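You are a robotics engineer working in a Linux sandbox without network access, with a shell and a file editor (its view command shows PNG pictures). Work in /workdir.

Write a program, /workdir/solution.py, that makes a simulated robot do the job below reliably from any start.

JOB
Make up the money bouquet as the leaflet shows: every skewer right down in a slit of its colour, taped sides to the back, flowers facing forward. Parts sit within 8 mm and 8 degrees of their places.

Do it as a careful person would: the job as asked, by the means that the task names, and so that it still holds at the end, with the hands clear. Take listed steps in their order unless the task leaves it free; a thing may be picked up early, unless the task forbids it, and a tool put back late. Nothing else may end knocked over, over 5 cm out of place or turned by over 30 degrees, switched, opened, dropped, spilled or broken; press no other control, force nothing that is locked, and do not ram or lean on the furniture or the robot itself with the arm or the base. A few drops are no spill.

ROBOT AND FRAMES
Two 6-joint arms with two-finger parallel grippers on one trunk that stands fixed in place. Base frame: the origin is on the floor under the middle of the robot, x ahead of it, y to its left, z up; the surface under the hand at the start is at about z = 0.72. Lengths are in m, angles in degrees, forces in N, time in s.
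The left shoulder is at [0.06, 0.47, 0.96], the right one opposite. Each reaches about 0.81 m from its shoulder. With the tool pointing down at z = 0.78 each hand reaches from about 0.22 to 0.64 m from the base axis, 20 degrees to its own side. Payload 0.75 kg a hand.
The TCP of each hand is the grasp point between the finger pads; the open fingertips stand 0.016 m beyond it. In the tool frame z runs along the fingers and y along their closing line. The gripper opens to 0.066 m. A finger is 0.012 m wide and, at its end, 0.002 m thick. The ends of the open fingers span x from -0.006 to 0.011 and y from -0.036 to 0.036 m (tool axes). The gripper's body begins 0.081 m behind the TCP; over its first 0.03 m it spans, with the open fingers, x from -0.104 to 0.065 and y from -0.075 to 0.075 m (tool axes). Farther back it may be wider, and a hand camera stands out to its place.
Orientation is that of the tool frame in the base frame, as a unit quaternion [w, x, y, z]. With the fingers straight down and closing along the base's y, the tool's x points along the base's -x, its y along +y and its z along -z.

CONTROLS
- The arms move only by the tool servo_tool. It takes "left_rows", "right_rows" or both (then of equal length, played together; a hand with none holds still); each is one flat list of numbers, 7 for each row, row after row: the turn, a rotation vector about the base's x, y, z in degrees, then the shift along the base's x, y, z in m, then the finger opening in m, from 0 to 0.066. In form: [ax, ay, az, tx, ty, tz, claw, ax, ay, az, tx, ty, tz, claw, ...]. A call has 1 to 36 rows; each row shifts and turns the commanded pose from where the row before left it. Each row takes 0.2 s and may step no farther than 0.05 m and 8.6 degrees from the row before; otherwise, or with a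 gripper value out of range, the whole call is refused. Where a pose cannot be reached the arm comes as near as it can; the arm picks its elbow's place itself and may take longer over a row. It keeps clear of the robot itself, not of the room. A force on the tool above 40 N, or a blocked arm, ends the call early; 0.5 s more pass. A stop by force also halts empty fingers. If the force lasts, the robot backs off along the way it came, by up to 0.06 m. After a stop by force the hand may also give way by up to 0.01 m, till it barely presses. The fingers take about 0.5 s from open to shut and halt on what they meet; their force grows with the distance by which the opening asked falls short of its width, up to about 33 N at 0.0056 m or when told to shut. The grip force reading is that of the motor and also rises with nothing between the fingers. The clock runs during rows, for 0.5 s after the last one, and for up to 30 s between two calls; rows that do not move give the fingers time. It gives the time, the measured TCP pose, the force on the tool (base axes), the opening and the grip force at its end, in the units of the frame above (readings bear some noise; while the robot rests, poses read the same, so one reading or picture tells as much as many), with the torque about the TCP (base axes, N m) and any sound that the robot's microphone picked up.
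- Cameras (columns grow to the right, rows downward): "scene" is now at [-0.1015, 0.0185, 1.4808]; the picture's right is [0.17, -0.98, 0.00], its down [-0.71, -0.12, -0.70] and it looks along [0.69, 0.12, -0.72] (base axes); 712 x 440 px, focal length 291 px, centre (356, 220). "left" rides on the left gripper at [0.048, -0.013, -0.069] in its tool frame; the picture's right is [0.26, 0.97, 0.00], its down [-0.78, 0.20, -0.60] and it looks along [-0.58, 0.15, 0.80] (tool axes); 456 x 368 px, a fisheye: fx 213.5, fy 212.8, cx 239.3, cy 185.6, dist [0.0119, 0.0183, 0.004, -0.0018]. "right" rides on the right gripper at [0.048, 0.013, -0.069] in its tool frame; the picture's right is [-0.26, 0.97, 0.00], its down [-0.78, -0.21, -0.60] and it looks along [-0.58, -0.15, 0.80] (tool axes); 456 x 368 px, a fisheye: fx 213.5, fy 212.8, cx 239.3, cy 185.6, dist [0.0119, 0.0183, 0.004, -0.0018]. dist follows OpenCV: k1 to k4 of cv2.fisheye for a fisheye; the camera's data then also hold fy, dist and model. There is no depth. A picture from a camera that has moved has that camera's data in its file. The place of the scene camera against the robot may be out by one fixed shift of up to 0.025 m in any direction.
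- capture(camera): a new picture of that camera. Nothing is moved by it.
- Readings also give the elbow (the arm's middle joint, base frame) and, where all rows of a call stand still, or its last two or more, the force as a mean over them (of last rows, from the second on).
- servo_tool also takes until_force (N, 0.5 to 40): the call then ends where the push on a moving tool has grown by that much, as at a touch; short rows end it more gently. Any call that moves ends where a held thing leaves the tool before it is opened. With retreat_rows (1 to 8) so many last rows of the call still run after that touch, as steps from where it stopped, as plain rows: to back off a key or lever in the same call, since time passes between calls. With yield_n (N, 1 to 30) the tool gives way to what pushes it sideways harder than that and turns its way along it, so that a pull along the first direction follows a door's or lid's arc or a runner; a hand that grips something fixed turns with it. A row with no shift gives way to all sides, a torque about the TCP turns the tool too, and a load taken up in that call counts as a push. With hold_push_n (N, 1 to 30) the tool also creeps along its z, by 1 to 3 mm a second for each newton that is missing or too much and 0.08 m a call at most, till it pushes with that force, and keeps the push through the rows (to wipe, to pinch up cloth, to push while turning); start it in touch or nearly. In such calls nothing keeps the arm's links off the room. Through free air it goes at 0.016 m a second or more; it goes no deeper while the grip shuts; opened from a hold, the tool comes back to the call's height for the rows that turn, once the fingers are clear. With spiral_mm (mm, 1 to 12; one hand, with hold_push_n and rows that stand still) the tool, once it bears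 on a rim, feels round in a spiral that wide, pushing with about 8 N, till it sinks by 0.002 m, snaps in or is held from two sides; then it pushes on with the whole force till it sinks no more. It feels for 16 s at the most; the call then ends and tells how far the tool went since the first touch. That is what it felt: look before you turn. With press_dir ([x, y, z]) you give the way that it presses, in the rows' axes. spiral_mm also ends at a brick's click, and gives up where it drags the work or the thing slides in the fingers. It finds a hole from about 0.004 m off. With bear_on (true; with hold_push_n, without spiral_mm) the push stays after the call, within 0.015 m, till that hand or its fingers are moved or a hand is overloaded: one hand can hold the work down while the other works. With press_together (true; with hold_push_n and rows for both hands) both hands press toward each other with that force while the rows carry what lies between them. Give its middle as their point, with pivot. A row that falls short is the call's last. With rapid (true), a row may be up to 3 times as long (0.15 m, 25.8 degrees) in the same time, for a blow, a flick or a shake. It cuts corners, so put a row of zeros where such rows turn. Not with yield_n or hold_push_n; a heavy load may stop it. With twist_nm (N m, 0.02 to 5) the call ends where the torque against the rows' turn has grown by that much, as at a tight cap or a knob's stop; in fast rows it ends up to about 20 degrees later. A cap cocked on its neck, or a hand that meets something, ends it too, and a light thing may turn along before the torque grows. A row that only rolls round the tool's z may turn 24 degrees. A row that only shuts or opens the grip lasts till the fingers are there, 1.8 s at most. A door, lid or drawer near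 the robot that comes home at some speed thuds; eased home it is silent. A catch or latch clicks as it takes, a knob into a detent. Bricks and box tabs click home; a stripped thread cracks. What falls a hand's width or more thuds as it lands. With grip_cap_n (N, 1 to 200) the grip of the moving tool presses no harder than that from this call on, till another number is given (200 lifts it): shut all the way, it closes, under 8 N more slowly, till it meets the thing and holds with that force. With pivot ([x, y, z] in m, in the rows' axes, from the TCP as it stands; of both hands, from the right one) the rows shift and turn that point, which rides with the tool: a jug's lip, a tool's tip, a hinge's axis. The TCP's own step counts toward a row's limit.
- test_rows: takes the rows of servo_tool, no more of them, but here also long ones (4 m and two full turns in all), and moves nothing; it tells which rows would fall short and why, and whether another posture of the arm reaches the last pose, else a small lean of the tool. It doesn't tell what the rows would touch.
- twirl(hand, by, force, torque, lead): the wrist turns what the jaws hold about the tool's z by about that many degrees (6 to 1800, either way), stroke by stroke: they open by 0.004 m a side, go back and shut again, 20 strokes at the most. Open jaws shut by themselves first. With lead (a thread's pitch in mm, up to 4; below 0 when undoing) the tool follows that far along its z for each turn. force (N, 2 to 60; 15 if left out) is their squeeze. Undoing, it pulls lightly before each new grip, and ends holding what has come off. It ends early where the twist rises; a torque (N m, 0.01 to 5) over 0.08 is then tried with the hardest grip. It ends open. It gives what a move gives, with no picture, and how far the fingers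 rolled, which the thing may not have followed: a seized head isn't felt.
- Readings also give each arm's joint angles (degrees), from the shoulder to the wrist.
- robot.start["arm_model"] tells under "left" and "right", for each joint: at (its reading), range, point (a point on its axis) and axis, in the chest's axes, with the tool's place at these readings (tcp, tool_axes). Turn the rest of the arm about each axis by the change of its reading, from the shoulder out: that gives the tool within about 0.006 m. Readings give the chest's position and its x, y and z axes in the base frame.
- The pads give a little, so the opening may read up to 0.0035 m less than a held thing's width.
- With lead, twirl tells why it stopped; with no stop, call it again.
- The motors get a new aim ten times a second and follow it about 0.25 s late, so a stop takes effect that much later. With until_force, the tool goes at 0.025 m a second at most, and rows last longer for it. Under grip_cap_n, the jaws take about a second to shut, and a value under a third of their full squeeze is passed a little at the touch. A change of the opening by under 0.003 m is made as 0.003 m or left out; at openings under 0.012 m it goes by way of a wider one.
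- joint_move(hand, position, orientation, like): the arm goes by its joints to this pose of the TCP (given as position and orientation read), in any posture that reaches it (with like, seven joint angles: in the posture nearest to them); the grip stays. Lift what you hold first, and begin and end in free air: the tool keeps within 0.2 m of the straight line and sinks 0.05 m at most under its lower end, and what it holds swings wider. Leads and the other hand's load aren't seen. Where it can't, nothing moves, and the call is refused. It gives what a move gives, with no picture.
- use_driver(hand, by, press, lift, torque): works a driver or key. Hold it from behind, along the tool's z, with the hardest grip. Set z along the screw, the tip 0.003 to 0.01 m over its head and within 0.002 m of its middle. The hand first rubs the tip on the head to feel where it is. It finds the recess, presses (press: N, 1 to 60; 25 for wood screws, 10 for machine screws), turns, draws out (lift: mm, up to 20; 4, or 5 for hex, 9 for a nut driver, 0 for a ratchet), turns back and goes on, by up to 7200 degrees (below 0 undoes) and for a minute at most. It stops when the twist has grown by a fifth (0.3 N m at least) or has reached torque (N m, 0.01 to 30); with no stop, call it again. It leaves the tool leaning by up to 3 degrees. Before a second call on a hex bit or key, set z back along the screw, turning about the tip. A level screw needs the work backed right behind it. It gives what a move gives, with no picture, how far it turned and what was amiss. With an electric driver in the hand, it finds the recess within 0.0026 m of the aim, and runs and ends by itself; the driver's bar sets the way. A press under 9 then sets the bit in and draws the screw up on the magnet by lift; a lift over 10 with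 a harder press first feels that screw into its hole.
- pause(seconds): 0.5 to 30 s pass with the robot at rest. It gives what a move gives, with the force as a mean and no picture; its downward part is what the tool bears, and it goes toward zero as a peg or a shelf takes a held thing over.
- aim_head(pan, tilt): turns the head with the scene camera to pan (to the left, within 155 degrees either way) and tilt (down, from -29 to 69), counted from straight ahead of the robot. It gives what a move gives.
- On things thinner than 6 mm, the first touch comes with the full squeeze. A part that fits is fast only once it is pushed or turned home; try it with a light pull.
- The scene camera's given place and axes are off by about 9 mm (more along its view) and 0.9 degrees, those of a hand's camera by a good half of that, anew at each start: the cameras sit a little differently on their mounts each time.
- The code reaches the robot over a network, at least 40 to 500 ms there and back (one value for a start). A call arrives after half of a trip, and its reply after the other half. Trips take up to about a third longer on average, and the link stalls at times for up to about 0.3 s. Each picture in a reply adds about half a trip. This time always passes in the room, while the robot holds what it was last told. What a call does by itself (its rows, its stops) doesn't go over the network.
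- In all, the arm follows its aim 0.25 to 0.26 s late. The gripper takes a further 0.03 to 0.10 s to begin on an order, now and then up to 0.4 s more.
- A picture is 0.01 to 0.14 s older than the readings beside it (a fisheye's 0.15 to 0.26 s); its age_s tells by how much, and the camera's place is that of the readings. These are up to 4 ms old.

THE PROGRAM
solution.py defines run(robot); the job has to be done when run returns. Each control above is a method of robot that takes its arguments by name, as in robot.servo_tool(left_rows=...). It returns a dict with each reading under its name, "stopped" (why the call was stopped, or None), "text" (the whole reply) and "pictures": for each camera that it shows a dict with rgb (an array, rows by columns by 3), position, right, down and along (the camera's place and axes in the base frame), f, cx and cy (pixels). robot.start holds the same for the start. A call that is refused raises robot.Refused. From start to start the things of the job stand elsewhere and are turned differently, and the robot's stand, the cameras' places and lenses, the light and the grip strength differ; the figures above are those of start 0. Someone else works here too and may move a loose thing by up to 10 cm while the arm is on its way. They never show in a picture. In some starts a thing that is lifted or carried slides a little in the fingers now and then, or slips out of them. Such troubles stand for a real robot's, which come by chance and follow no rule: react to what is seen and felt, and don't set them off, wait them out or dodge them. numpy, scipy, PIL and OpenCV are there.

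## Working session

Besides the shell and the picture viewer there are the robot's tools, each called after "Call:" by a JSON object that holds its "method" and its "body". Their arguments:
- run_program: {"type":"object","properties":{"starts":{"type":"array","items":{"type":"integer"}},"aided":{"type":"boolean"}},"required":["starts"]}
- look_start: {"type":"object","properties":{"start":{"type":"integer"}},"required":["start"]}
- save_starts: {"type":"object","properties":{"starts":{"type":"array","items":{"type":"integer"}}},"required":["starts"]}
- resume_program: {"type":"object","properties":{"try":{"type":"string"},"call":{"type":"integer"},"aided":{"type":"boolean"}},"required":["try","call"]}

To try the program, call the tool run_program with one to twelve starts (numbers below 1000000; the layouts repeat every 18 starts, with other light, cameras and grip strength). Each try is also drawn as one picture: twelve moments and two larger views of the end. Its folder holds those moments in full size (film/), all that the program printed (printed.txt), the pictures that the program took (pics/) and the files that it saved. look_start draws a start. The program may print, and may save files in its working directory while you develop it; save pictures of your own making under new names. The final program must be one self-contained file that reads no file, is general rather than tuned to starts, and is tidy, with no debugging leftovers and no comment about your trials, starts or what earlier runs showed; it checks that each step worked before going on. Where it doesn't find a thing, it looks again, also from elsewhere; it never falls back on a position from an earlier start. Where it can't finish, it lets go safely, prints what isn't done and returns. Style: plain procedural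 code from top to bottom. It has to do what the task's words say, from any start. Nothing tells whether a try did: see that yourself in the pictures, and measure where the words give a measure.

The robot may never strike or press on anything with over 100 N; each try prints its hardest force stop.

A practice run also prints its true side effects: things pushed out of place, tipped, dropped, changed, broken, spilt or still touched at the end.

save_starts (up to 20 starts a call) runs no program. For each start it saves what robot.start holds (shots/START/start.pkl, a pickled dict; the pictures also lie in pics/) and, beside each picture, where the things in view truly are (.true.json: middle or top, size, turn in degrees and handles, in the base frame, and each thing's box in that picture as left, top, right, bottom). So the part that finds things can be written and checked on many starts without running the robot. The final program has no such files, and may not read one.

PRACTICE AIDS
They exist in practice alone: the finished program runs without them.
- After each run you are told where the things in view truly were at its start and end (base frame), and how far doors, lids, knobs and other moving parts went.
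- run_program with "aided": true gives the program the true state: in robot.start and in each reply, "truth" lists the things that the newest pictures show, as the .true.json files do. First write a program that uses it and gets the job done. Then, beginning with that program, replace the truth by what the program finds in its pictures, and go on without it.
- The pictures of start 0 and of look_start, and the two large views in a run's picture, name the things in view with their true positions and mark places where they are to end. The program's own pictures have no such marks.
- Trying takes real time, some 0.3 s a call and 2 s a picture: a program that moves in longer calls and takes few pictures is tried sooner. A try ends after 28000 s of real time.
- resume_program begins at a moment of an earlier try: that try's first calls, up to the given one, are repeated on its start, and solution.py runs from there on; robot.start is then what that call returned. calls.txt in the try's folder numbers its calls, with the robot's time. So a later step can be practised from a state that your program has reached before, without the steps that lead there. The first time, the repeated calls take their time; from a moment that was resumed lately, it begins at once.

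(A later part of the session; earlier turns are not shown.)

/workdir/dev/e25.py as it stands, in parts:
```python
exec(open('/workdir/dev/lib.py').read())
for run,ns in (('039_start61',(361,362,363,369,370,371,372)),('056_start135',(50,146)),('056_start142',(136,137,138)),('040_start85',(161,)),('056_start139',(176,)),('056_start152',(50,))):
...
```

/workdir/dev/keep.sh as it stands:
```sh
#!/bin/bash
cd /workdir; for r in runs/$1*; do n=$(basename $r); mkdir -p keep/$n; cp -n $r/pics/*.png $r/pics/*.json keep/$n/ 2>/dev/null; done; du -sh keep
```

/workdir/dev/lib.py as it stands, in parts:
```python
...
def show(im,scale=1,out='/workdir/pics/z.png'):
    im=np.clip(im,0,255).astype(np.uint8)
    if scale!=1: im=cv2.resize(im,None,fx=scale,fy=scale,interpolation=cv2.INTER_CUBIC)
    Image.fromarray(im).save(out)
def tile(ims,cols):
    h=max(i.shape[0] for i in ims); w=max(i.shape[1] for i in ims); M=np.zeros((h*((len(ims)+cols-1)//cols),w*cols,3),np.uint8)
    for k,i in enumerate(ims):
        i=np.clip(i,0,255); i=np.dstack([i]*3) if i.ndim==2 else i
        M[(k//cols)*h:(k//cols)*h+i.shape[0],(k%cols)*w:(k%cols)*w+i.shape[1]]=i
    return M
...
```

Call:
{"method": "run_program", "body": {"starts": [210,211,212,213,214,215,216,217,218,219,220,221]}}

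```text
start 210: the program ran to its end; ended at 2275 s after 1166 calls; force stops 0; side effects: none; picture: runs/059_start210/film.png
truly, at the start (base frame, m): banknote on a skewer middle [0.292, 0.255, 0.849], turned -90.0 degrees; banknote on a skewer middle [0.352, 0.3, 0.849], turned -90.0 degrees; banknote on a skewer middle [0.412, 0.255, 0.849], turned -90.0 degrees; banknote on a skewer middle [0.472, 0.3, 0.849], turned -90.0 degrees; banknote on a skewer middle [0.532, 0.255, 0.849], turned -90.0 degrees; yellow wafers on a skewer middle [0.527, -0.205, 0.82], turned -90.0 degrees; green crackers on a skewer middle [0.488, -0.28, 0.809], turned -90.0 degrees; purple sweet on a skewer middle [0.447, -0.205, 0.818], turned -90.0 degrees; blue greeting on a skewer middle [0.414, -0.28, 0.792], turned -90.0 degrees; black owl on a skewer middle [0.374, -0.205, 0.798], turned -90.0 degrees; red silk daisy middle [0.293, 0.009, 0.728], turned -118.0 degrees; orange silk daisy middle [0.298, -0.066, 0.728], turned -99.0 degrees; wrapped foot with marked slits middle [0.485, 0.02, 0.868], turned -90.0 degrees; pink thank-you topper middle [0.376, 0.456, 0.78], turned -90.0 degrees; purple sweet carton middle [0.27, 0.46, 0.755], turned -90.0 degrees; bouquet leaflet middle [0.743, 0.019, 1.069], turned -90.0 degrees
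truly, at the end (base frame, m): banknote on a skewer middle [0.492, 0.019, 0.885], turned -90.0 degrees; banknote on a skewer middle [0.484, 0.066, 0.881], turned -87.0 degrees; banknote on a skewer middle [0.484, -0.026, 0.881], turned -93.0 degrees; banknote on a skewer middle [0.474, 0.109, 0.872], turned -83.0 degrees; banknote on a skewer middle [0.475, -0.068, 0.872], turned -97.0 degrees; yellow wafers on a skewer middle [0.431, 0.019, 0.859], turned -90.0 degrees; green crackers on a skewer middle [0.43, 0.077, 0.843], turned -90.0 degrees; purple sweet on a skewer middle [0.431, -0.038, 0.852], turned -90.0 degrees; blue greeting on a skewer middle [0.403, 0.037, 0.828], turned -92.0 degrees; black owl on a skewer middle [0.402, -0.007, 0.833], turned -85.0 degrees; red silk daisy middle [0.403, 0.075, 0.816], turned -101.0 degrees; orange silk daisy middle [0.403, -0.035, 0.815], turned -78.0 degrees; pink thank-you topper middle [0.376, 0.456, 0.78], turned -90.0 degrees; purple sweet carton middle [0.27, 0.46, 0.755], turned -90.0 degrees; purple sweet carton middle [0.27, 0.53, 0.755], turned -90.0 degrees; purple sweet carton middle [0.27, 0.6, 0.755], turned -90.0 degrees
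purple slit: the fingers closed on nothing
the bouquet is made up

start 211: the program ran to its end; ended at 4218 s after 1774 calls; force stops 0; side effects: none; picture: runs/059_start211/film.png
truly, at the start (base frame, m): banknote on a skewer middle [0.292, 0.255, 0.849], turned -90.0 degrees; banknote on a skewer middle [0.352, 0.3, 0.849], turned -90.0 degrees; banknote on a skewer middle [0.412, 0.255, 0.849], turned -90.0 degrees; banknote on a skewer middle [0.472, 0.3, 0.849], turned -90.0 degrees; banknote on a skewer middle [0.532, 0.255, 0.849], turned -90.0 degrees; yellow wafers on a skewer middle [0.527, -0.205, 0.82], turned -90.0 degrees; green crackers on a skewer middle [0.488, -0.28, 0.809], turned -90.0 degrees; purple sweet on a skewer middle [0.447, -0.205, 0.818], turned -90.0 degrees; blue greeting on a skewer middle [0.415, -0.28, 0.792], turned -90.0 degrees; black owl on a skewer middle [0.374, -0.205, 0.798], turned -90.0 degrees; red silk daisy middle [0.293, -0.092, 0.728], turned -179.0 degrees; orange silk daisy middle [0.365, -0.302, 0.751], turned 116.0 degrees; wrapped foot with marked slits middle [0.485, 0.02, 0.868], turned -90.0 degrees; pink thank-you topper middle [0.376, 0.456, 0.78], turned -90.0 degrees; bouquet leaflet middle [0.736, 0.02, 1.069], turned -90.0 degrees; purple sweet carton middle [0.27, 0.46, 0.755], turned -90.0 degrees
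truly, at the end (base frame, m): banknote on a skewer middle [0.492, 0.019, 0.885], turned -90.0 degrees; banknote on a skewer middle [0.484, 0.067, 0.881], turned -87.0 degrees; banknote on a skewer middle [0.484, -0.025, 0.881], turned -93.0 degrees; banknote on a skewer middle [0.475, 0.109, 0.872], turned -83.0 degrees; banknote on a skewer middle [0.475, -0.068, 0.872], turned -97.0 degrees; yellow wafers on a skewer middle [0.431, 0.019, 0.859], turned -90.0 degrees; green crackers on a skewer middle [0.431, 0.077, 0.843], turned -90.0 degrees; purple sweet on a skewer middle [0.431, -0.038, 0.852], turned -90.0 degrees; blue greeting on a skewer middle [0.403, 0.037, 0.828], turned -92.0 degrees; black owl on a skewer middle [0.402, -0.006, 0.833], turned -85.0 degrees; red silk daisy middle [0.403, 0.076, 0.816], turned -101.0 degrees; orange silk daisy middle [0.403, -0.035, 0.815], turned -78.0 degrees; pink thank-you topper middle [0.376, 0.456, 0.78], turned -90.0 degrees; purple sweet carton middle [0.27, 0.46, 0.755], turned -90.0 degrees; purple sweet carton middle [0.27, 0.53, 0.755], turned -90.0 degrees; purple sweet carton middle [0.27, 0.6, 0.755], turned -90.0 degrees
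orange slit: the fingers closed on nothing
orange slit: it is not where it was
orange slit: it cannot be made out in the hand
orange slit: it cannot be made out in the hand
orange slit: it cannot be made out in the hand
orange slit: it cannot be made out in the hand
the bouquet is made up

start 212: the program ran to its end; ended at 2777 s after 1278 calls; force stops 0; side effects: none; picture: runs/059_start212/film.png
truly, at the start (base frame, m): banknote on a skewer middle [0.292, 0.105, 0.849], turned -90.0 degrees; banknote on a skewer middle [0.352, 0.15, 0.849], turned -90.0 degrees; banknote on a skewer middle [0.412, 0.105, 0.849], turned -90.0 degrees; banknote on a skewer middle [0.472, 0.15, 0.849], turned -90.0 degrees; banknote on a skewer middle [0.532, 0.105, 0.849], turned -90.0 degrees; yellow wafers on a skewer middle [0.527, -0.355, 0.82], turned -90.0 degrees; green crackers on a skewer middle [0.488, -0.43, 0.809], turned -90.0 degrees; purple sweet on a skewer middle [0.447, -0.355, 0.818], turned -90.0 degrees; blue greeting on a skewer middle [0.414, -0.43, 0.792], turned -90.0 degrees; black owl on a skewer middle [0.374, -0.355, 0.798], turned -90.0 degrees; red silk daisy middle [0.313, -0.285, 0.728], turned -118.0 degrees; orange silk daisy middle [0.262, -0.183, 0.728], turned 55.0 degrees; wrapped foot with marked slits middle [0.485, -0.13, 0.868], turned -90.0 degrees; pink thank-you topper middle [0.376, 0.306, 0.78], turned -90.0 degrees; purple sweet carton middle [0.27, 0.31, 0.755], turned -90.0 degrees; bouquet leaflet middle [0.736, -0.133, 1.069], turned -92.0 degrees
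truly, at the end (base frame, m): banknote on a skewer middle [0.492, -0.13, 0.885], turned -90.0 degrees; banknote on a skewer middle [0.484, -0.083, 0.881], turned -87.0 degrees; banknote on a skewer middle [0.484, -0.175, 0.881], turned -93.0 degrees; banknote on a skewer middle [0.475, -0.041, 0.872], turned -83.0 degrees; banknote on a skewer middle [0.475, -0.218, 0.872], turned -97.0 degrees; yellow wafers on a skewer middle [0.431, -0.131, 0.859], turned -90.0 degrees; green crackers on a skewer middle [0.432, -0.073, 0.843], turned -90.0 degrees; purple sweet on a skewer middle [0.432, -0.188, 0.852], turned -90.0 degrees; blue greeting on a skewer middle [0.403, -0.113, 0.828], turned -92.0 degrees; black owl on a skewer middle [0.402, -0.156, 0.833], turned -85.0 degrees; red silk daisy middle [0.403, -0.074, 0.816], turned -101.0 degrees; orange silk daisy middle [0.403, -0.185, 0.815], turned -78.0 degrees; purple sweet carton middle [0.27, 0.45, 0.755], turned -90.0 degrees; pink thank-you topper middle [0.376, 0.306, 0.78], turned -90.0 degrees; purple sweet carton middle [0.27, 0.52, 0.755], turned -90.0 degrees; purple sweet carton middle [0.27, 0.38, 0.755], turned -90.0 degrees
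orange slit: it is not where it was
the bouquet is made up

start 213: the program ran to its end; ended at 2425 s after 1148 calls; force stops 0; side effects: none; picture: runs/059_start213/film.png
truly, at the start (base frame, m): banknote on a skewer middle [0.292, 0.155, 0.849], turned -90.0 degrees; banknote on a skewer middle [0.352, 0.2, 0.849], turned -90.0 degrees; banknote on a skewer middle [0.412, 0.155, 0.849], turned -90.0 degrees; banknote on a skewer middle [0.472, 0.2, 0.849], turned -90.0 degrees; banknote on a skewer middle [0.532, 0.155, 0.849], turned -90.0 degrees; yellow wafers on a skewer middle [0.527, -0.305, 0.82], turned -90.0 degrees; green crackers on a skewer middle [0.488, -0.38, 0.809], turned -90.0 degrees; purple sweet on a skewer middle [0.447, -0.305, 0.818], turned -90.0 degrees; blue greeting on a skewer middle [0.414, -0.38, 0.792], turned -90.0 degrees; black owl on a skewer middle [0.374, -0.305, 0.798], turned -90.0 degrees; red silk daisy middle [0.282, -0.197, 0.728], turned 164.0 degrees; orange silk daisy middle [0.309, 0.056, 0.728], turned -71.0 degrees; wrapped foot with marked slits middle [0.485, -0.08, 0.868], turned -90.0 degrees; pink thank-you topper middle [0.376, 0.356, 0.78], turned -90.0 degrees; purple sweet carton middle [0.27, 0.36, 0.755], turned -90.0 degrees
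truly, at the end (base frame, m): banknote on a skewer middle [0.492, -0.08, 0.885], turned -90.0 degrees; banknote on a skewer middle [0.484, -0.033, 0.881], turned -87.0 degrees; banknote on a skewer middle [0.484, -0.125, 0.881], turned -93.0 degrees; banknote on a skewer middle [0.475, 0.009, 0.872], turned -83.0 degrees; banknote on a skewer middle [0.475, -0.168, 0.872], turned -97.0 degrees; yellow wafers on a skewer middle [0.431, -0.081, 0.859], turned -90.0 degrees; green crackers on a skewer middle [0.43, -0.023, 0.843], turned -90.0 degrees; purple sweet on a skewer middle [0.432, -0.138, 0.852], turned -90.0 degrees; blue greeting on a skewer middle [0.403, -0.063, 0.828], turned -92.0 degrees; black owl on a skewer middle [0.402, -0.106, 0.833], turned -85.0 degrees; red silk daisy middle [0.403, -0.024, 0.816], turned -101.0 degrees; orange silk daisy middle [0.403, -0.135, 0.815], turned -78.0 degrees; pink thank-you topper middle [0.376, 0.356, 0.78], turned -90.0 degrees; purple sweet carton middle [0.27, 0.43, 0.755], turned -90.0 degrees; purple sweet carton middle [0.27, 0.5, 0.755], turned -90.0 degrees; purple sweet carton middle [0.27, 0.36, 0.755], turned -90.0 degrees
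the bouquet is made up

start 214: the program ran to its end; ended at 2162 s after 1099 calls; force stops 0; side effects: none; picture: runs/059_start214/film.png
truly, at the start (base frame, m): banknote on a skewer middle [0.342, 0.255, 0.849], turned -90.0 degrees; banknote on a skewer middle [0.402, 0.3, 0.849], turned -90.0 degrees; banknote on a skewer middle [0.462, 0.255, 0.849], turned -90.0 degrees; banknote on a skewer middle [0.522, 0.3, 0.849], turned -90.0 degrees; banknote on a skewer middle [0.582, 0.255, 0.849], turned -90.0 degrees; yellow wafers on a skewer middle [0.577, -0.205, 0.82], turned -90.0 degrees; green crackers on a skewer middle [0.538, -0.28, 0.809], turned -90.0 degrees; purple sweet on a skewer middle [0.497, -0.205, 0.818], turned -90.0 degrees; blue greeting on a skewer middle [0.464, -0.28, 0.792], turned -90.0 degrees; black owl on a skewer middle [0.424, -0.205, 0.798], turned -90.0 degrees; red silk daisy middle [0.639, -0.331, 0.728], turned 161.0 degrees; orange silk daisy middle [0.299, -0.156, 0.728], turned 88.0 degrees; wrapped foot with marked slits middle [0.535, 0.02, 0.868], turned -90.0 degrees; pink thank-you topper middle [0.426, 0.456, 0.78], turned -90.0 degrees; purple sweet carton middle [0.32, 0.46, 0.755], turned -90.0 degrees
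truly, at the end (base frame, m): banknote on a skewer middle [0.542, 0.021, 0.885], turned -90.0 degrees; banknote on a skewer middle [0.534, 0.067, 0.881], turned -87.0 degrees; banknote on a skewer middle [0.534, -0.025, 0.881], turned -93.0 degrees; banknote on a skewer middle [0.525, 0.109, 0.872], turned -83.0 degrees; banknote on a skewer middle [0.525, -0.068, 0.872], turned -97.0 degrees; yellow wafers on a skewer middle [0.481, 0.019, 0.859], turned -90.0 degrees; green crackers on a skewer middle [0.48, 0.077, 0.843], turned -90.0 degrees; purple sweet on a skewer middle [0.48, -0.038, 0.852], turned -90.0 degrees; blue greeting on a skewer middle [0.453, 0.037, 0.828], turned -92.0 degrees; black owl on a skewer middle [0.452, -0.007, 0.833], turned -85.0 degrees; red silk daisy middle [0.453, 0.076, 0.816], turned -101.0 degrees; orange silk daisy middle [0.453, -0.035, 0.815], turned -78.0 degrees; pink thank-you topper middle [0.426, 0.456, 0.78], turned -90.0 degrees; purple sweet carton middle [0.32, 0.46, 0.755], turned -90.0 degrees; purple sweet carton middle [0.32, 0.53, 0.755], turned -90.0 degrees; purple sweet carton middle [0.32, 0.6, 0.755], turned -90.0 degrees
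the bouquet is made up

start 215: the program ran to its end; ended at 2885 s after 1376 calls; force stops 0; side effects: none; picture: runs/059_start215/film.png
truly, at the start (base frame, m): banknote on a skewer middle [0.292, 0.105, 0.849], turned -90.0 degrees; banknote on a skewer middle [0.352, 0.15, 0.849], turned -90.0 degrees; banknote on a skewer middle [0.412, 0.105, 0.849], turned -90.0 degrees; banknote on a skewer middle [0.472, 0.15, 0.849], turned -90.0 degrees; banknote on a skewer middle [0.532, 0.105, 0.849], turned -90.0 degrees; yellow wafers on a skewer middle [0.527, -0.355, 0.82], turned -90.0 degrees; green crackers on a skewer middle [0.488, -0.43, 0.809], turned -90.0 degrees; purple sweet on a skewer middle [0.447, -0.355, 0.818], turned -90.0 degrees; blue greeting on a skewer middle [0.414, -0.43, 0.792], turned -90.0 degrees; black owl on a skewer middle [0.374, -0.355, 0.798], turned -90.0 degrees; red silk daisy middle [0.293, -0.385, 0.762], turned 124.0 degrees; orange silk daisy middle [0.301, -0.269, 0.728], turned 102.0 degrees; wrapped foot with marked slits middle [0.485, -0.13, 0.868], turned -90.0 degrees; pink thank-you topper middle [0.376, 0.306, 0.78], turned -90.0 degrees; purple sweet carton middle [0.27, 0.31, 0.755], turned -90.0 degrees; bouquet leaflet middle [0.736, -0.13, 1.069], turned -90.0 degrees
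truly, at the end (base frame, m): banknote on a skewer middle [0.492, -0.132, 0.885], turned -91.0 degrees; banknote on a skewer middle [0.484, -0.085, 0.881], turned -87.0 degrees; banknote on a skewer middle [0.483, -0.176, 0.881], turned -94.0 degrees; banknote on a skewer middle [0.475, -0.042, 0.872], turned -84.0 degrees; banknote on a skewer middle [0.473, -0.219, 0.872], turned -98.0 degrees; yellow wafers on a skewer middle [0.433, -0.131, 0.859], turned -91.0 degrees; green crackers on a skewer middle [0.431, -0.073, 0.843], turned -90.0 degrees; purple sweet on a skewer middle [0.43, -0.188, 0.852], turned -91.0 degrees; blue greeting on a skewer middle [0.403, -0.113, 0.828], turned -93.0 degrees; black owl on a skewer middle [0.401, -0.157, 0.833], turned -86.0 degrees; red silk daisy middle [0.403, -0.075, 0.816], turned -102.0 degrees; orange silk daisy middle [0.402, -0.185, 0.815], turned -79.0 degrees; pink thank-you topper middle [0.376, 0.306, 0.78], turned -90.0 degrees; purple sweet carton middle [0.27, 0.45, 0.755], turned -90.0 degrees; purple sweet carton middle [0.27, 0.52, 0.755], turned -90.0 degrees; purple sweet carton middle [0.27, 0.38, 0.755], turned -90.0 degrees
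the bouquet is made up

start 216: the program ran to its end; ended at 2185 s after 1140 calls; force stops 0; side effects: none; picture: runs/059_start216/film.png
truly, at the start (base frame, m): banknote on a skewer middle [0.342, 0.255, 0.849], turned -90.0 degrees; banknote on a skewer middle [0.402, 0.3, 0.849], turned -90.0 degrees; banknote on a skewer middle [0.462, 0.255, 0.849], turned -90.0 degrees; banknote on a skewer middle [0.522, 0.3, 0.849], turned -90.0 degrees; banknote on a skewer middle [0.582, 0.255, 0.849], turned -90.0 degrees; yellow wafers on a skewer middle [0.577, -0.205, 0.82], turned -90.0 degrees; green crackers on a skewer middle [0.538, -0.28, 0.809], turned -90.0 degrees; purple sweet on a skewer middle [0.497, -0.205, 0.818], turned -90.0 degrees; blue greeting on a skewer middle [0.464, -0.28, 0.792], turned -90.0 degrees; black owl on a skewer middle [0.424, -0.205, 0.798], turned -90.0 degrees; red silk daisy middle [0.286, -0.156, 0.728], turned 157.0 degrees; orange silk daisy middle [0.34, -0.103, 0.728], turned -139.0 degrees; wrapped foot with marked slits middle [0.535, 0.02, 0.868], turned -90.0 degrees
truly, at the end (base frame, m): banknote on a skewer middle [0.542, 0.02, 0.885], turned -90.0 degrees; banknote on a skewer middle [0.534, 0.067, 0.881], turned -87.0 degrees; banknote on a skewer middle [0.534, -0.025, 0.881], turned -93.0 degrees; banknote on a skewer middle [0.525, 0.109, 0.872], turned -83.0 degrees; banknote on a skewer middle [0.525, -0.068, 0.872], turned -97.0 degrees; yellow wafers on a skewer middle [0.481, 0.019, 0.859], turned -90.0 degrees; green crackers on a skewer middle [0.48, 0.077, 0.843], turned -90.0 degrees; purple sweet on a skewer middle [0.481, -0.038, 0.852], turned -90.0 degrees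; blue greeting on a skewer middle [0.453, 0.037, 0.828], turned -92.0 degrees; black owl on a skewer middle [0.452, -0.006, 0.833], turned -85.0 degrees; red silk daisy middle [0.453, 0.076, 0.816], turned -101.0 degrees; orange silk daisy middle [0.453, -0.035, 0.815], turned -78.0 degrees; pink thank-you topper middle [0.426, 0.456, 0.78], turned -90.0 degrees; purple sweet carton middle [0.32, 0.46, 0.755], turned -90.0 degrees; purple sweet carton middle [0.32, 0.53, 0.755], turned -90.0 degrees; purple sweet carton middle [0.32, 0.6, 0.755], turned -90.0 degrees
the bouquet is made up

start 217: the program ran to its end; ended at 3224 s after 1566 calls; force stops 0; side effects: none; picture: runs/059_start217/film.png
truly, at the start (base frame, m): banknote on a skewer middle [0.392, 0.155, 0.849], turned -90.0 degrees; banknote on a skewer middle [0.452, 0.2, 0.849], turned -90.0 degrees; banknote on a skewer middle [0.512, 0.155, 0.849], turned -90.0 degrees; banknote on a skewer middle [0.572, 0.2, 0.849], turned -90.0 degrees; banknote on a skewer middle [0.632, 0.155, 0.849], turned -90.0 degrees; yellow wafers on a skewer middle [0.627, -0.305, 0.82], turned -90.0 degrees; green crackers on a skewer middle [0.588, -0.38, 0.809], turned -90.0 degrees; purple sweet on a skewer middle [0.547, -0.305, 0.818], turned -90.0 degrees; blue greeting on a skewer middle [0.514, -0.38, 0.792], turned -90.0 degrees; black owl on a skewer middle [0.474, -0.305, 0.798], turned -90.0 degrees; red silk daisy middle [0.425, -0.176, 0.728], turned -11.0 degrees; orange silk daisy middle [0.353, -0.079, 0.728], turned -118.0 degrees; yellow wafer carton middle [0.38, 0.725, 0.764], turned -90.0 degrees; green cracker carton middle [0.46, 0.725, 0.764], turned -90.0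 degrees; purple sweet carton middle [0.37, 0.57, 0.755], turned -90.0 degrees; green cracker carton middle [0.46, 0.808, 0.764], turned -90.0 degrees
truly, at the end (base frame, m): banknote on a skewer middle [0.592, -0.08, 0.885], turned -90.0 degrees; banknote on a skewer middle [0.584, -0.033, 0.881], turned -87.0 degrees; banknote on a skewer middle [0.584, -0.125, 0.881], turned -93.0 degrees; banknote on a skewer middle [0.575, 0.009, 0.872], turned -83.0 degrees; banknote on a skewer middle [0.575, -0.168, 0.872], turned -97.0 degrees; yellow wafers on a skewer middle [0.531, -0.081, 0.859], turned -90.0 degrees; green crackers on a skewer middle [0.53, -0.023, 0.843], turned -90.0 degrees; purple sweet on a skewer middle [0.531, -0.138, 0.852], turned -90.0 degrees; blue greeting on a skewer middle [0.503, -0.063, 0.828], turned -92.0 degrees; black owl on a skewer middle [0.502, -0.107, 0.833], turned -85.0 degrees; red silk daisy middle [0.503, -0.024, 0.816], turned -101.0 degrees; orange silk daisy middle [0.503, -0.135, 0.815], turned -78.0 degrees; purple sweet carton middle [0.37, 0.43, 0.755], turned -90.0 degrees; purple sweet carton middle [0.37, 0.5, 0.755], turned -90.0 degrees; pink thank-you topper middle [0.476, 0.356, 0.78], turned -90.0 degrees; purple sweet carton middle [0.37, 0.36, 0.755], turned -90.0 degrees
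red slit: the grasp is out of reach
orange slit: it has moved in the fingers
the bouquet is made up

start 218: the program ran to its end; ended at 3028 s after 1422 calls; force stops 1, the hardest at 40 N; side effects: none; picture: runs/059_start218/film.png
truly, at the start (base frame, m): banknote on a skewer middle [0.292, 0.255, 0.849], turned -90.0 degrees; banknote on a skewer middle [0.352, 0.3, 0.849], turned -90.0 degrees; banknote on a skewer middle [0.412, 0.255, 0.849], turned -90.0 degrees; banknote on a skewer middle [0.472, 0.3, 0.849], turned -90.0 degrees; banknote on a skewer middle [0.532, 0.255, 0.849], turned -90.0 degrees; yellow wafers on a skewer middle [0.527, -0.205, 0.82], turned -90.0 degrees; green crackers on a skewer middle [0.488, -0.28, 0.809], turned -90.0 degrees; purple sweet on a skewer middle [0.447, -0.205, 0.818], turned -90.0 degrees; blue greeting on a skewer middle [0.414, -0.28, 0.792], turned -90.0 degrees; black owl on a skewer middle [0.374, -0.205, 0.798], turned -90.0 degrees; red silk daisy middle [0.256, -0.14, 0.728], turned 117.0 degrees; orange silk daisy middle [0.306, 0.007, 0.728], turned -112.0 degrees; wrapped foot with marked slits middle [0.485, 0.02, 0.868], turned -90.0 degrees; bouquet leaflet middle [0.736, 0.02, 1.069], turned -90.0 degrees; pink thank-you topper middle [0.376, 0.456, 0.78], turned -90.0 degrees; purple sweet carton middle [0.27, 0.46, 0.755], turned -90.0 degrees
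truly, at the end (base frame, m): banknote on a skewer middle [0.492, 0.022, 0.885], turned -90.0 degrees; banknote on a skewer middle [0.484, 0.067, 0.881], turned -87.0 degrees; banknote on a skewer middle [0.484, -0.025, 0.881], turned -93.0 degrees; banknote on a skewer middle [0.474, 0.109, 0.872], turned -83.0 degrees; banknote on a skewer middle [0.475, -0.068, 0.872], turned -97.0 degrees; yellow wafers on a skewer middle [0.431, 0.02, 0.859], turned -90.0 degrees; green crackers on a skewer middle [0.431, 0.077, 0.843], turned -90.0 degrees; purple sweet on a skewer middle [0.432, -0.038, 0.852], turned -90.0 degrees; blue greeting on a skewer middle [0.403, 0.037, 0.828], turned -92.0 degrees; black owl on a skewer middle [0.402, -0.006, 0.833], turned -86.0 degrees; red silk daisy middle [0.403, 0.076, 0.816], turned -101.0 degrees; orange silk daisy middle [0.402, -0.037, 0.817], turned -78.0 degrees; pink thank-you topper middle [0.376, 0.456, 0.78], turned -90.0 degrees; purple sweet carton middle [0.27, 0.46, 0.755], turned -90.0 degrees; purple sweet carton middle [0.27, 0.53, 0.755], turned -90.0 degrees; purple sweet carton middle [0.27, 0.6, 0.755], turned -90.0 degrees
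green slit: the slit is out of reach
orange slit: it has moved in the fingers
the bouquet is made up

start 219: the program ran to its end; ended at 2677 s after 1237 calls; force stops 0; side effects: none; picture: runs/059_start219/film.png
truly, at the start (base frame, m): banknote on a skewer middle [0.342, 0.105, 0.849], turned -90.0 degrees; banknote on a skewer middle [0.402, 0.15, 0.849], turned -90.0 degrees; banknote on a skewer middle [0.462, 0.105, 0.849], turned -90.0 degrees; banknote on a skewer middle [0.522, 0.15, 0.849], turned -90.0 degrees; banknote on a skewer middle [0.582, 0.105, 0.849], turned -90.0 degrees; yellow wafers on a skewer middle [0.577, -0.355, 0.82], turned -90.0 degrees; green crackers on a skewer middle [0.538, -0.43, 0.809], turned -90.0 degrees; purple sweet on a skewer middle [0.497, -0.355, 0.818], turned -90.0 degrees; blue greeting on a skewer middle [0.464, -0.43, 0.792], turned -90.0 degrees; black owl on a skewer middle [0.424, -0.355, 0.798], turned -90.0 degrees; red silk daisy middle [0.346, -0.274, 0.728], turned 32.0 degrees; orange silk daisy middle [0.337, -0.087, 0.728], turned -164.0 degrees; wrapped foot with marked slits middle [0.535, -0.13, 0.868], turned -90.0 degrees; pink thank-you topper middle [0.426, 0.306, 0.78], turned -90.0 degrees; purple sweet carton middle [0.32, 0.31, 0.755], turned -90.0 degrees
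truly, at the end (base frame, m): banknote on a skewer middle [0.542, -0.131, 0.885], turned -91.0 degrees; banknote on a skewer middle [0.534, -0.085, 0.881], turned -87.0 degrees; banknote on a skewer middle [0.533, -0.177, 0.881], turned -94.0 degrees; banknote on a skewer middle [0.525, -0.042, 0.872], turned -84.0 degrees; banknote on a skewer middle [0.523, -0.219, 0.872], turned -98.0 degrees; yellow wafers on a skewer middle [0.481, -0.131, 0.859], turned -91.0 degrees; green crackers on a skewer middle [0.481, -0.073, 0.843], turned -90.0 degrees; purple sweet on a skewer middle [0.48, -0.188, 0.852], turned -91.0 degrees; blue greeting on a skewer middle [0.453, -0.113, 0.828], turned -93.0 degrees; black owl on a skewer middle [0.451, -0.157, 0.833], turned -86.0 degrees; red silk daisy middle [0.453, -0.075, 0.816], turned -102.0 degrees; orange silk daisy middle [0.452, -0.185, 0.815], turned -79.0 degrees; purple sweet carton middle [0.32, 0.45, 0.755], turned -90.0 degrees; purple sweet carton middle [0.32, 0.52, 0.755], turned -90.0 degrees; purple sweet carton middle [0.32, 0.38, 0.755], turned -90.0 degrees; pink thank-you topper middle [0.426, 0.306, 0.78], turned -90.0 degrees
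the bouquet is made up

start 220: the program ran to its end; ended at 2498 s after 1252 calls; force stops 1, the hardest at 40 N; side effects: none; picture: runs/059_start220/film.png
truly, at the start (base frame, m): banknote on a skewer middle [0.292, 0.205, 0.849], turned -90.0 degrees; banknote on a skewer middle [0.352, 0.25, 0.849], turned -90.0 degrees; banknote on a skewer middle [0.412, 0.205, 0.849], turned -90.0 degrees; banknote on a skewer middle [0.472, 0.25, 0.849], turned -90.0 degrees; banknote on a skewer middle [0.532, 0.205, 0.849], turned -90.0 degrees; yellow wafers on a skewer middle [0.527, -0.255, 0.82], turned -90.0 degrees; green crackers on a skewer middle [0.488, -0.33, 0.809], turned -90.0 degrees; purple sweet on a skewer middle [0.447, -0.255, 0.818], turned -90.0 degrees; blue greeting on a skewer middle [0.414, -0.33, 0.792], turned -90.0 degrees; black owl on a skewer middle [0.374, -0.255, 0.798], turned -90.0 degrees; red silk daisy middle [0.321, -0.336, 0.762], turned 121.0 degrees; orange silk daisy middle [0.305, -0.007, 0.728], turned -176.0 degrees; wrapped foot with marked slits middle [0.485, -0.03, 0.868], turned -90.0 degrees; pink thank-you topper middle [0.376, 0.406, 0.78], turned -90.0 degrees; purple sweet carton middle [0.27, 0.41, 0.755], turned -90.0 degrees; purple sweet carton middle [0.27, 0.48, 0.755], turned -90.0 degrees
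truly, at the end (base frame, m): banknote on a skewer middle [0.492, -0.029, 0.885], turned -90.0 degrees; banknote on a skewer middle [0.484, 0.017, 0.881], turned -87.0 degrees; banknote on a skewer middle [0.484, -0.075, 0.881], turned -93.0 degrees; banknote on a skewer middle [0.475, 0.059, 0.872], turned -83.0 degrees; banknote on a skewer middle [0.475, -0.118, 0.872], turned -97.0 degrees; yellow wafers on a skewer middle [0.431, -0.031, 0.859], turned -90.0 degrees; green crackers on a skewer middle [0.43, 0.027, 0.843], turned -90.0 degrees; purple sweet on a skewer middle [0.431, -0.088, 0.852], turned -90.0 degrees; blue greeting on a skewer middle [0.403, -0.013, 0.828], turned -92.0 degrees; black owl on a skewer middle [0.402, -0.056, 0.833], turned -85.0 degrees; red silk daisy middle [0.403, 0.026, 0.816], turned -101.0 degrees; orange silk daisy middle [0.403, -0.085, 0.815], turned -78.0 degrees; pink thank-you topper middle [0.376, 0.406, 0.78], turned -90.0 degrees; purple sweet carton middle [0.27, 0.48, 0.755], turned -90.0 degrees; purple sweet carton middle [0.27, 0.41, 0.755], turned -90.0 degrees; purple sweet carton middle [0.27, 0.55, 0.755], turned -90.0 degrees
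red slit: it has moved in the fingers
the bouquet is made up

start 221: the program ran to its end; ended at 2270 s after 1112 calls; force stops 0; side effects: none; picture: runs/059_start221/film.png
truly, at the start (base frame, m): banknote on a skewer middle [0.342, 0.255, 0.849], turned -90.0 degrees; banknote on a skewer middle [0.402, 0.3, 0.849], turned -90.0 degrees; banknote on a skewer middle [0.462, 0.255, 0.849], turned -90.0 degrees; banknote on a skewer middle [0.522, 0.3, 0.849], turned -90.0 degrees; banknote on a skewer middle [0.582, 0.255, 0.849], turned -90.0 degrees; yellow wafers on a skewer middle [0.577, -0.205, 0.82], turned -90.0 degrees; green crackers on a skewer middle [0.538, -0.28, 0.809], turned -90.0 degrees; purple sweet on a skewer middle [0.497, -0.205, 0.818], turned -90.0 degrees; blue greeting on a skewer middle [0.464, -0.28, 0.792], turned -90.0 degrees; black owl on a skewer middle [0.424, -0.205, 0.798], turned -90.0 degrees; red silk daisy middle [0.262, -0.122, 0.728], turned 16.0 degrees; orange silk daisy middle [0.338, -0.092, 0.728], turned -144.0 degrees; purple sweet carton middle [0.32, 0.67, 0.755], turned -90.0 degrees; yellow wafer carton middle [0.33, 0.825, 0.764], turned -90.0 degrees; green cracker carton middle [0.41, 0.825, 0.764], turned -90.0 degrees; purple sweet carton middle [0.32, 0.6, 0.755], turned -90.0 degrees
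truly, at the end (base frame, m): banknote on a skewer middle [0.542, 0.019, 0.885], turned -91.0 degrees; banknote on a skewer middle [0.534, 0.066, 0.881], turned -87.0 degrees; banknote on a skewer middle [0.533, -0.026, 0.881], turned -94.0 degrees; banknote on a skewer middle [0.525, 0.108, 0.872], turned -84.0 degrees; banknote on a skewer middle [0.523, -0.069, 0.872], turned -98.0 degrees; yellow wafers on a skewer middle [0.481, 0.019, 0.859], turned -91.0 degrees; green crackers on a skewer middle [0.48, 0.077, 0.843], turned -90.0 degrees; purple sweet on a skewer middle [0.48, -0.038, 0.852], turned -91.0 degrees; blue greeting on a skewer middle [0.453, 0.037, 0.828], turned -93.0 degrees; black owl on a skewer middle [0.451, -0.007, 0.833], turned -86.0 degrees; red silk daisy middle [0.453, 0.075, 0.816], turned -102.0 degrees; orange silk daisy middle [0.452, -0.036, 0.816], turned -78.0 degrees; pink thank-you topper middle [0.426, 0.456, 0.78], turned -90.0 degrees; purple sweet carton middle [0.32, 0.46, 0.755], turned -90.0 degrees; purple sweet carton middle [0.32, 0.53, 0.755], turned -90.0 degrees; purple sweet carton middle [0.32, 0.6, 0.755], turned -90.0 degrees
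the bouquet is made up
```

```bash
cd /workdir && cat src/*.py | cmp - solution.py && cmp solution.py runs/059_start221/solution.py && echo "solution.py = src = tried file"; bash dev/keep.sh 059 >/dev/null 2>&1; cp solution.py bak/solution_059.py; OPENBLAS_NUM_THREADS=1 python3 - <<'E'
exec(open('/workdir/dev/lib.py').read())
ims=[]
for s in range(210,222):
    f=sorted(glob.glob('/workdir/runs/059_start%d/film/*.png'%s))[-1]; im=np.array(Image.open(f).convert('RGB')).astype(int)
    m=(im[...,2]-im[...,0]>18)&(im[...,1]-im[...,0]>18)&(im[...,1]>90); l,n=ndimage.label(ndimage.binary_dilation(m,iterations=4)); k=np.argmax(np.bincount(l.ravel())[1:])+1
    r,c=np.nonzero(l==k); cy,cx=(r.min()+r.max())//2,(c.min()+c.max())//2
    crop=cv2.resize(im[max(cy-60,0):cy+60,cx-85:cx+85].astype(np.uint8),None,fx=2.4,fy=2.4,interpolation=cv2.INTER_CUBIC); cv2.putText(crop,str(s),(3,18),0,0.6,(255,0,0),2); ims.append(crop)
show(tile(ims,4))
E
ls keep/059_start211/*.png | sed 's/.*\///; s/.png//' | sort -n | awk -F_ '$1>1000' | tr '\n' ' ' | sed 's/_left/l/g; s/_right/r/g'
```

```text
solution.py = src = tried file
1017l 1020l 1025r 1030r 1036r 1050r 1053l 1058l 1077r 1080r 1087r 1092r 1101r 1105r 1118l 1124r 1127r 1130r 1133r 1136r 1149r 1153r 1156r 1159r 1162r 1165r 1168r 1172r 1175r 1179r 1184r 1190r 1212r 1215l 1220l 1237l 1241r 1249r 1266r 1270l 1274l 1277l 1278r 1281l 1285l 1288l 1289r 1292l 1295l 1298l 1308r 1312r 1315r 1319r 1322r 1327r 1334l 1340l 1346l 1367l 1372r 1390r 1395l 1398l 1404l 1405r 1408l 1413l 1416l 1417r 1420l 1423l 1426l 1435r 1441r 1444r 1447r 1450r 1453r 1456r 1459r 1463r 1465r 1468r 1483r 1488l 1491l 1495l 1498l 1515l 1519r 1522r 1541r 1545l 1548l 1551l 1552r 1555l 1560l 1563l 1564r 1567l 1574l 1577l 1589l 1592l 1595l 1598l 1602l 1605l 1609r 1612r 1616r 1621l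 1624l 1627l 1650l 1653r 1669r 1673l 1678l 1685l 1688l 1689r 1695l 1698l 1701l 1702r 1705l 1708l 1711l 1722r 1727r 1730r 1734l 1737l 1740l 1742l 1745l 1753r 1775r 1778l 1793l 1796r 1800r 1815r 1820l 1824r 1825l 1835r 1836l 1850r 
```

View /workdir/pics/z.png

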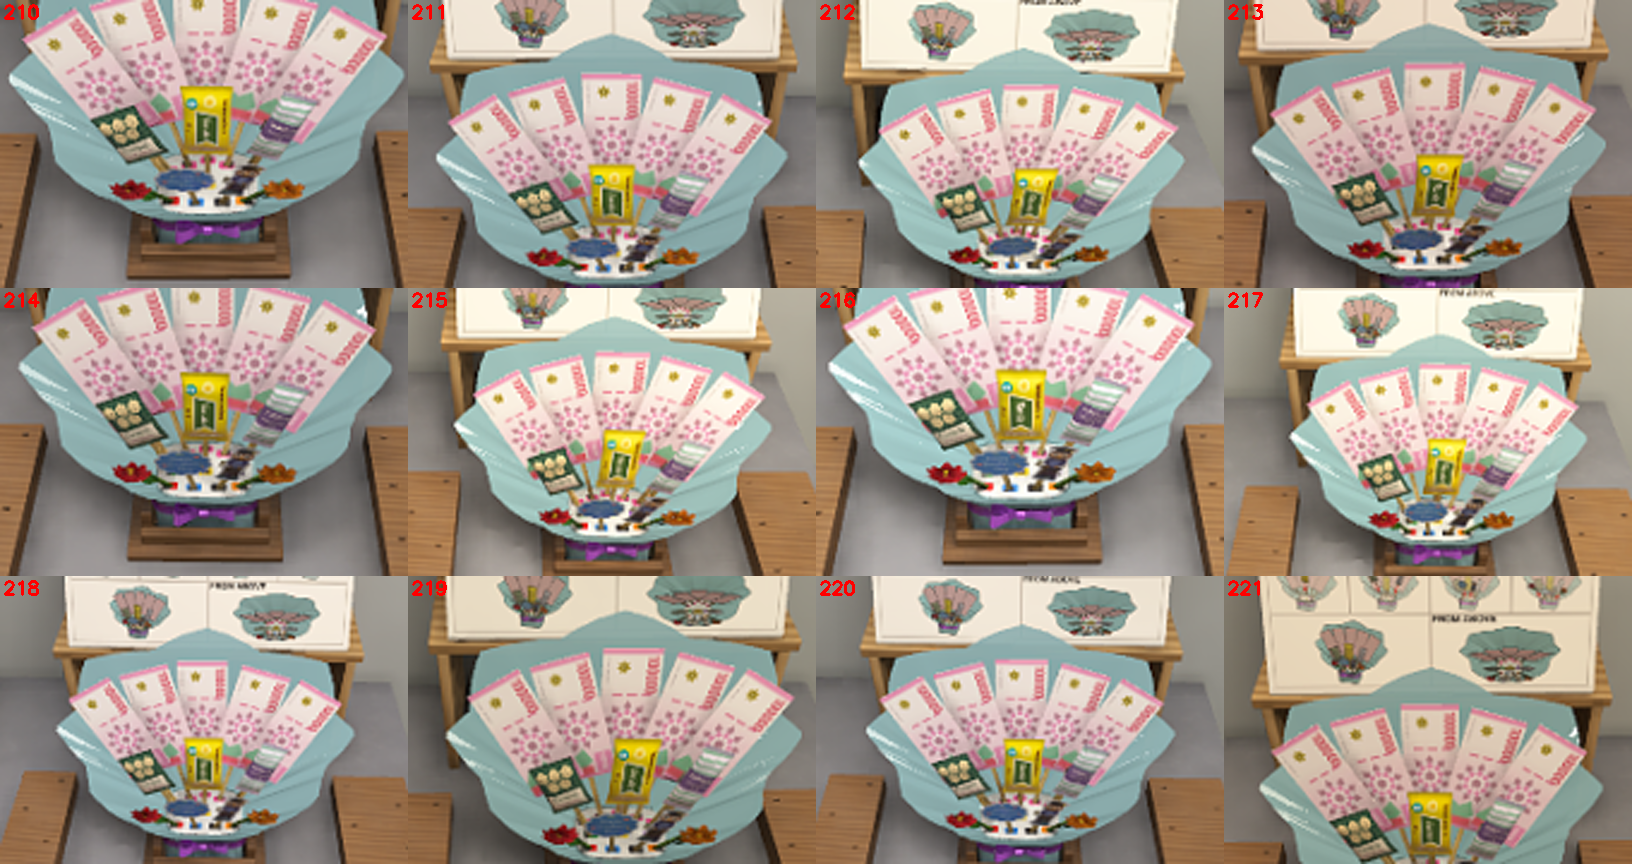

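```bash
cd /workdir && cmp solution.py bak/solution_059.py && echo same && python3 dev/static.py; wc -l solution.py; ls; ls src; ls -d */059* 2>/dev/null | head -20; cat dev/tl.py
```

```text
same
unused top ['run'] dups []
lines 2454 longest 139
[]
2454 solution.py
__pycache__
bak
dev
keep
pics
runs
shots
solution.py
src
start0
truths.txt
a_head.py
b_move.py
c_plate.py
d_room.py
e_route.py
f_look.py
g_stick.py
h_find.py
i_handle.py
j_job.py
keep/059_start210
keep/059_start211
keep/059_start212
keep/059_start213
keep/059_start214
keep/059_start215
keep/059_start216
keep/059_start217
keep/059_start218
keep/059_start219
keep/059_start220
keep/059_start221
runs/059_start210
runs/059_start211
runs/059_start212
runs/059_start213
runs/059_start214
runs/059_start215
runs/059_start216
runs/059_start217
"""tl.py RUN_startS scale cols i.. : tile raw pictures"""
exec(open('/workdir/dev/lib.py').read())
ims=[]
for i in sys.argv[4:]:
    f=glob.glob('/workdir/keep/%s/%03d_*.png'%(sys.argv[1],int(i)))[0]; im=np.array(Image.open(f).convert('RGB'))
    if im.shape[1]>500: im=cv2.resize(im,(456,282))
    cv2.putText(im,f.split('/')[-1][:-4],(5,20),0,0.6,(255,255,0),2); ims.append(im)
show(tile(ims,int(sys.argv[3])),float(sys.argv[2]))
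```

```bash
cd /workdir && cat runs/059_start211/printed.txt | tail -40; python3 dev/tl.py 059_start211 0.9 4 1266 1270 1274 1277 1390 1395 1398 1404
```

```text
orange slit: the fingers closed on nothing
orange slit: it is not where it was
orange slit: it cannot be made out in the hand
orange slit: it cannot be made out in the hand
orange slit: it cannot be made out in the hand
orange slit: it cannot be made out in the hand
the bouquet is made up
```

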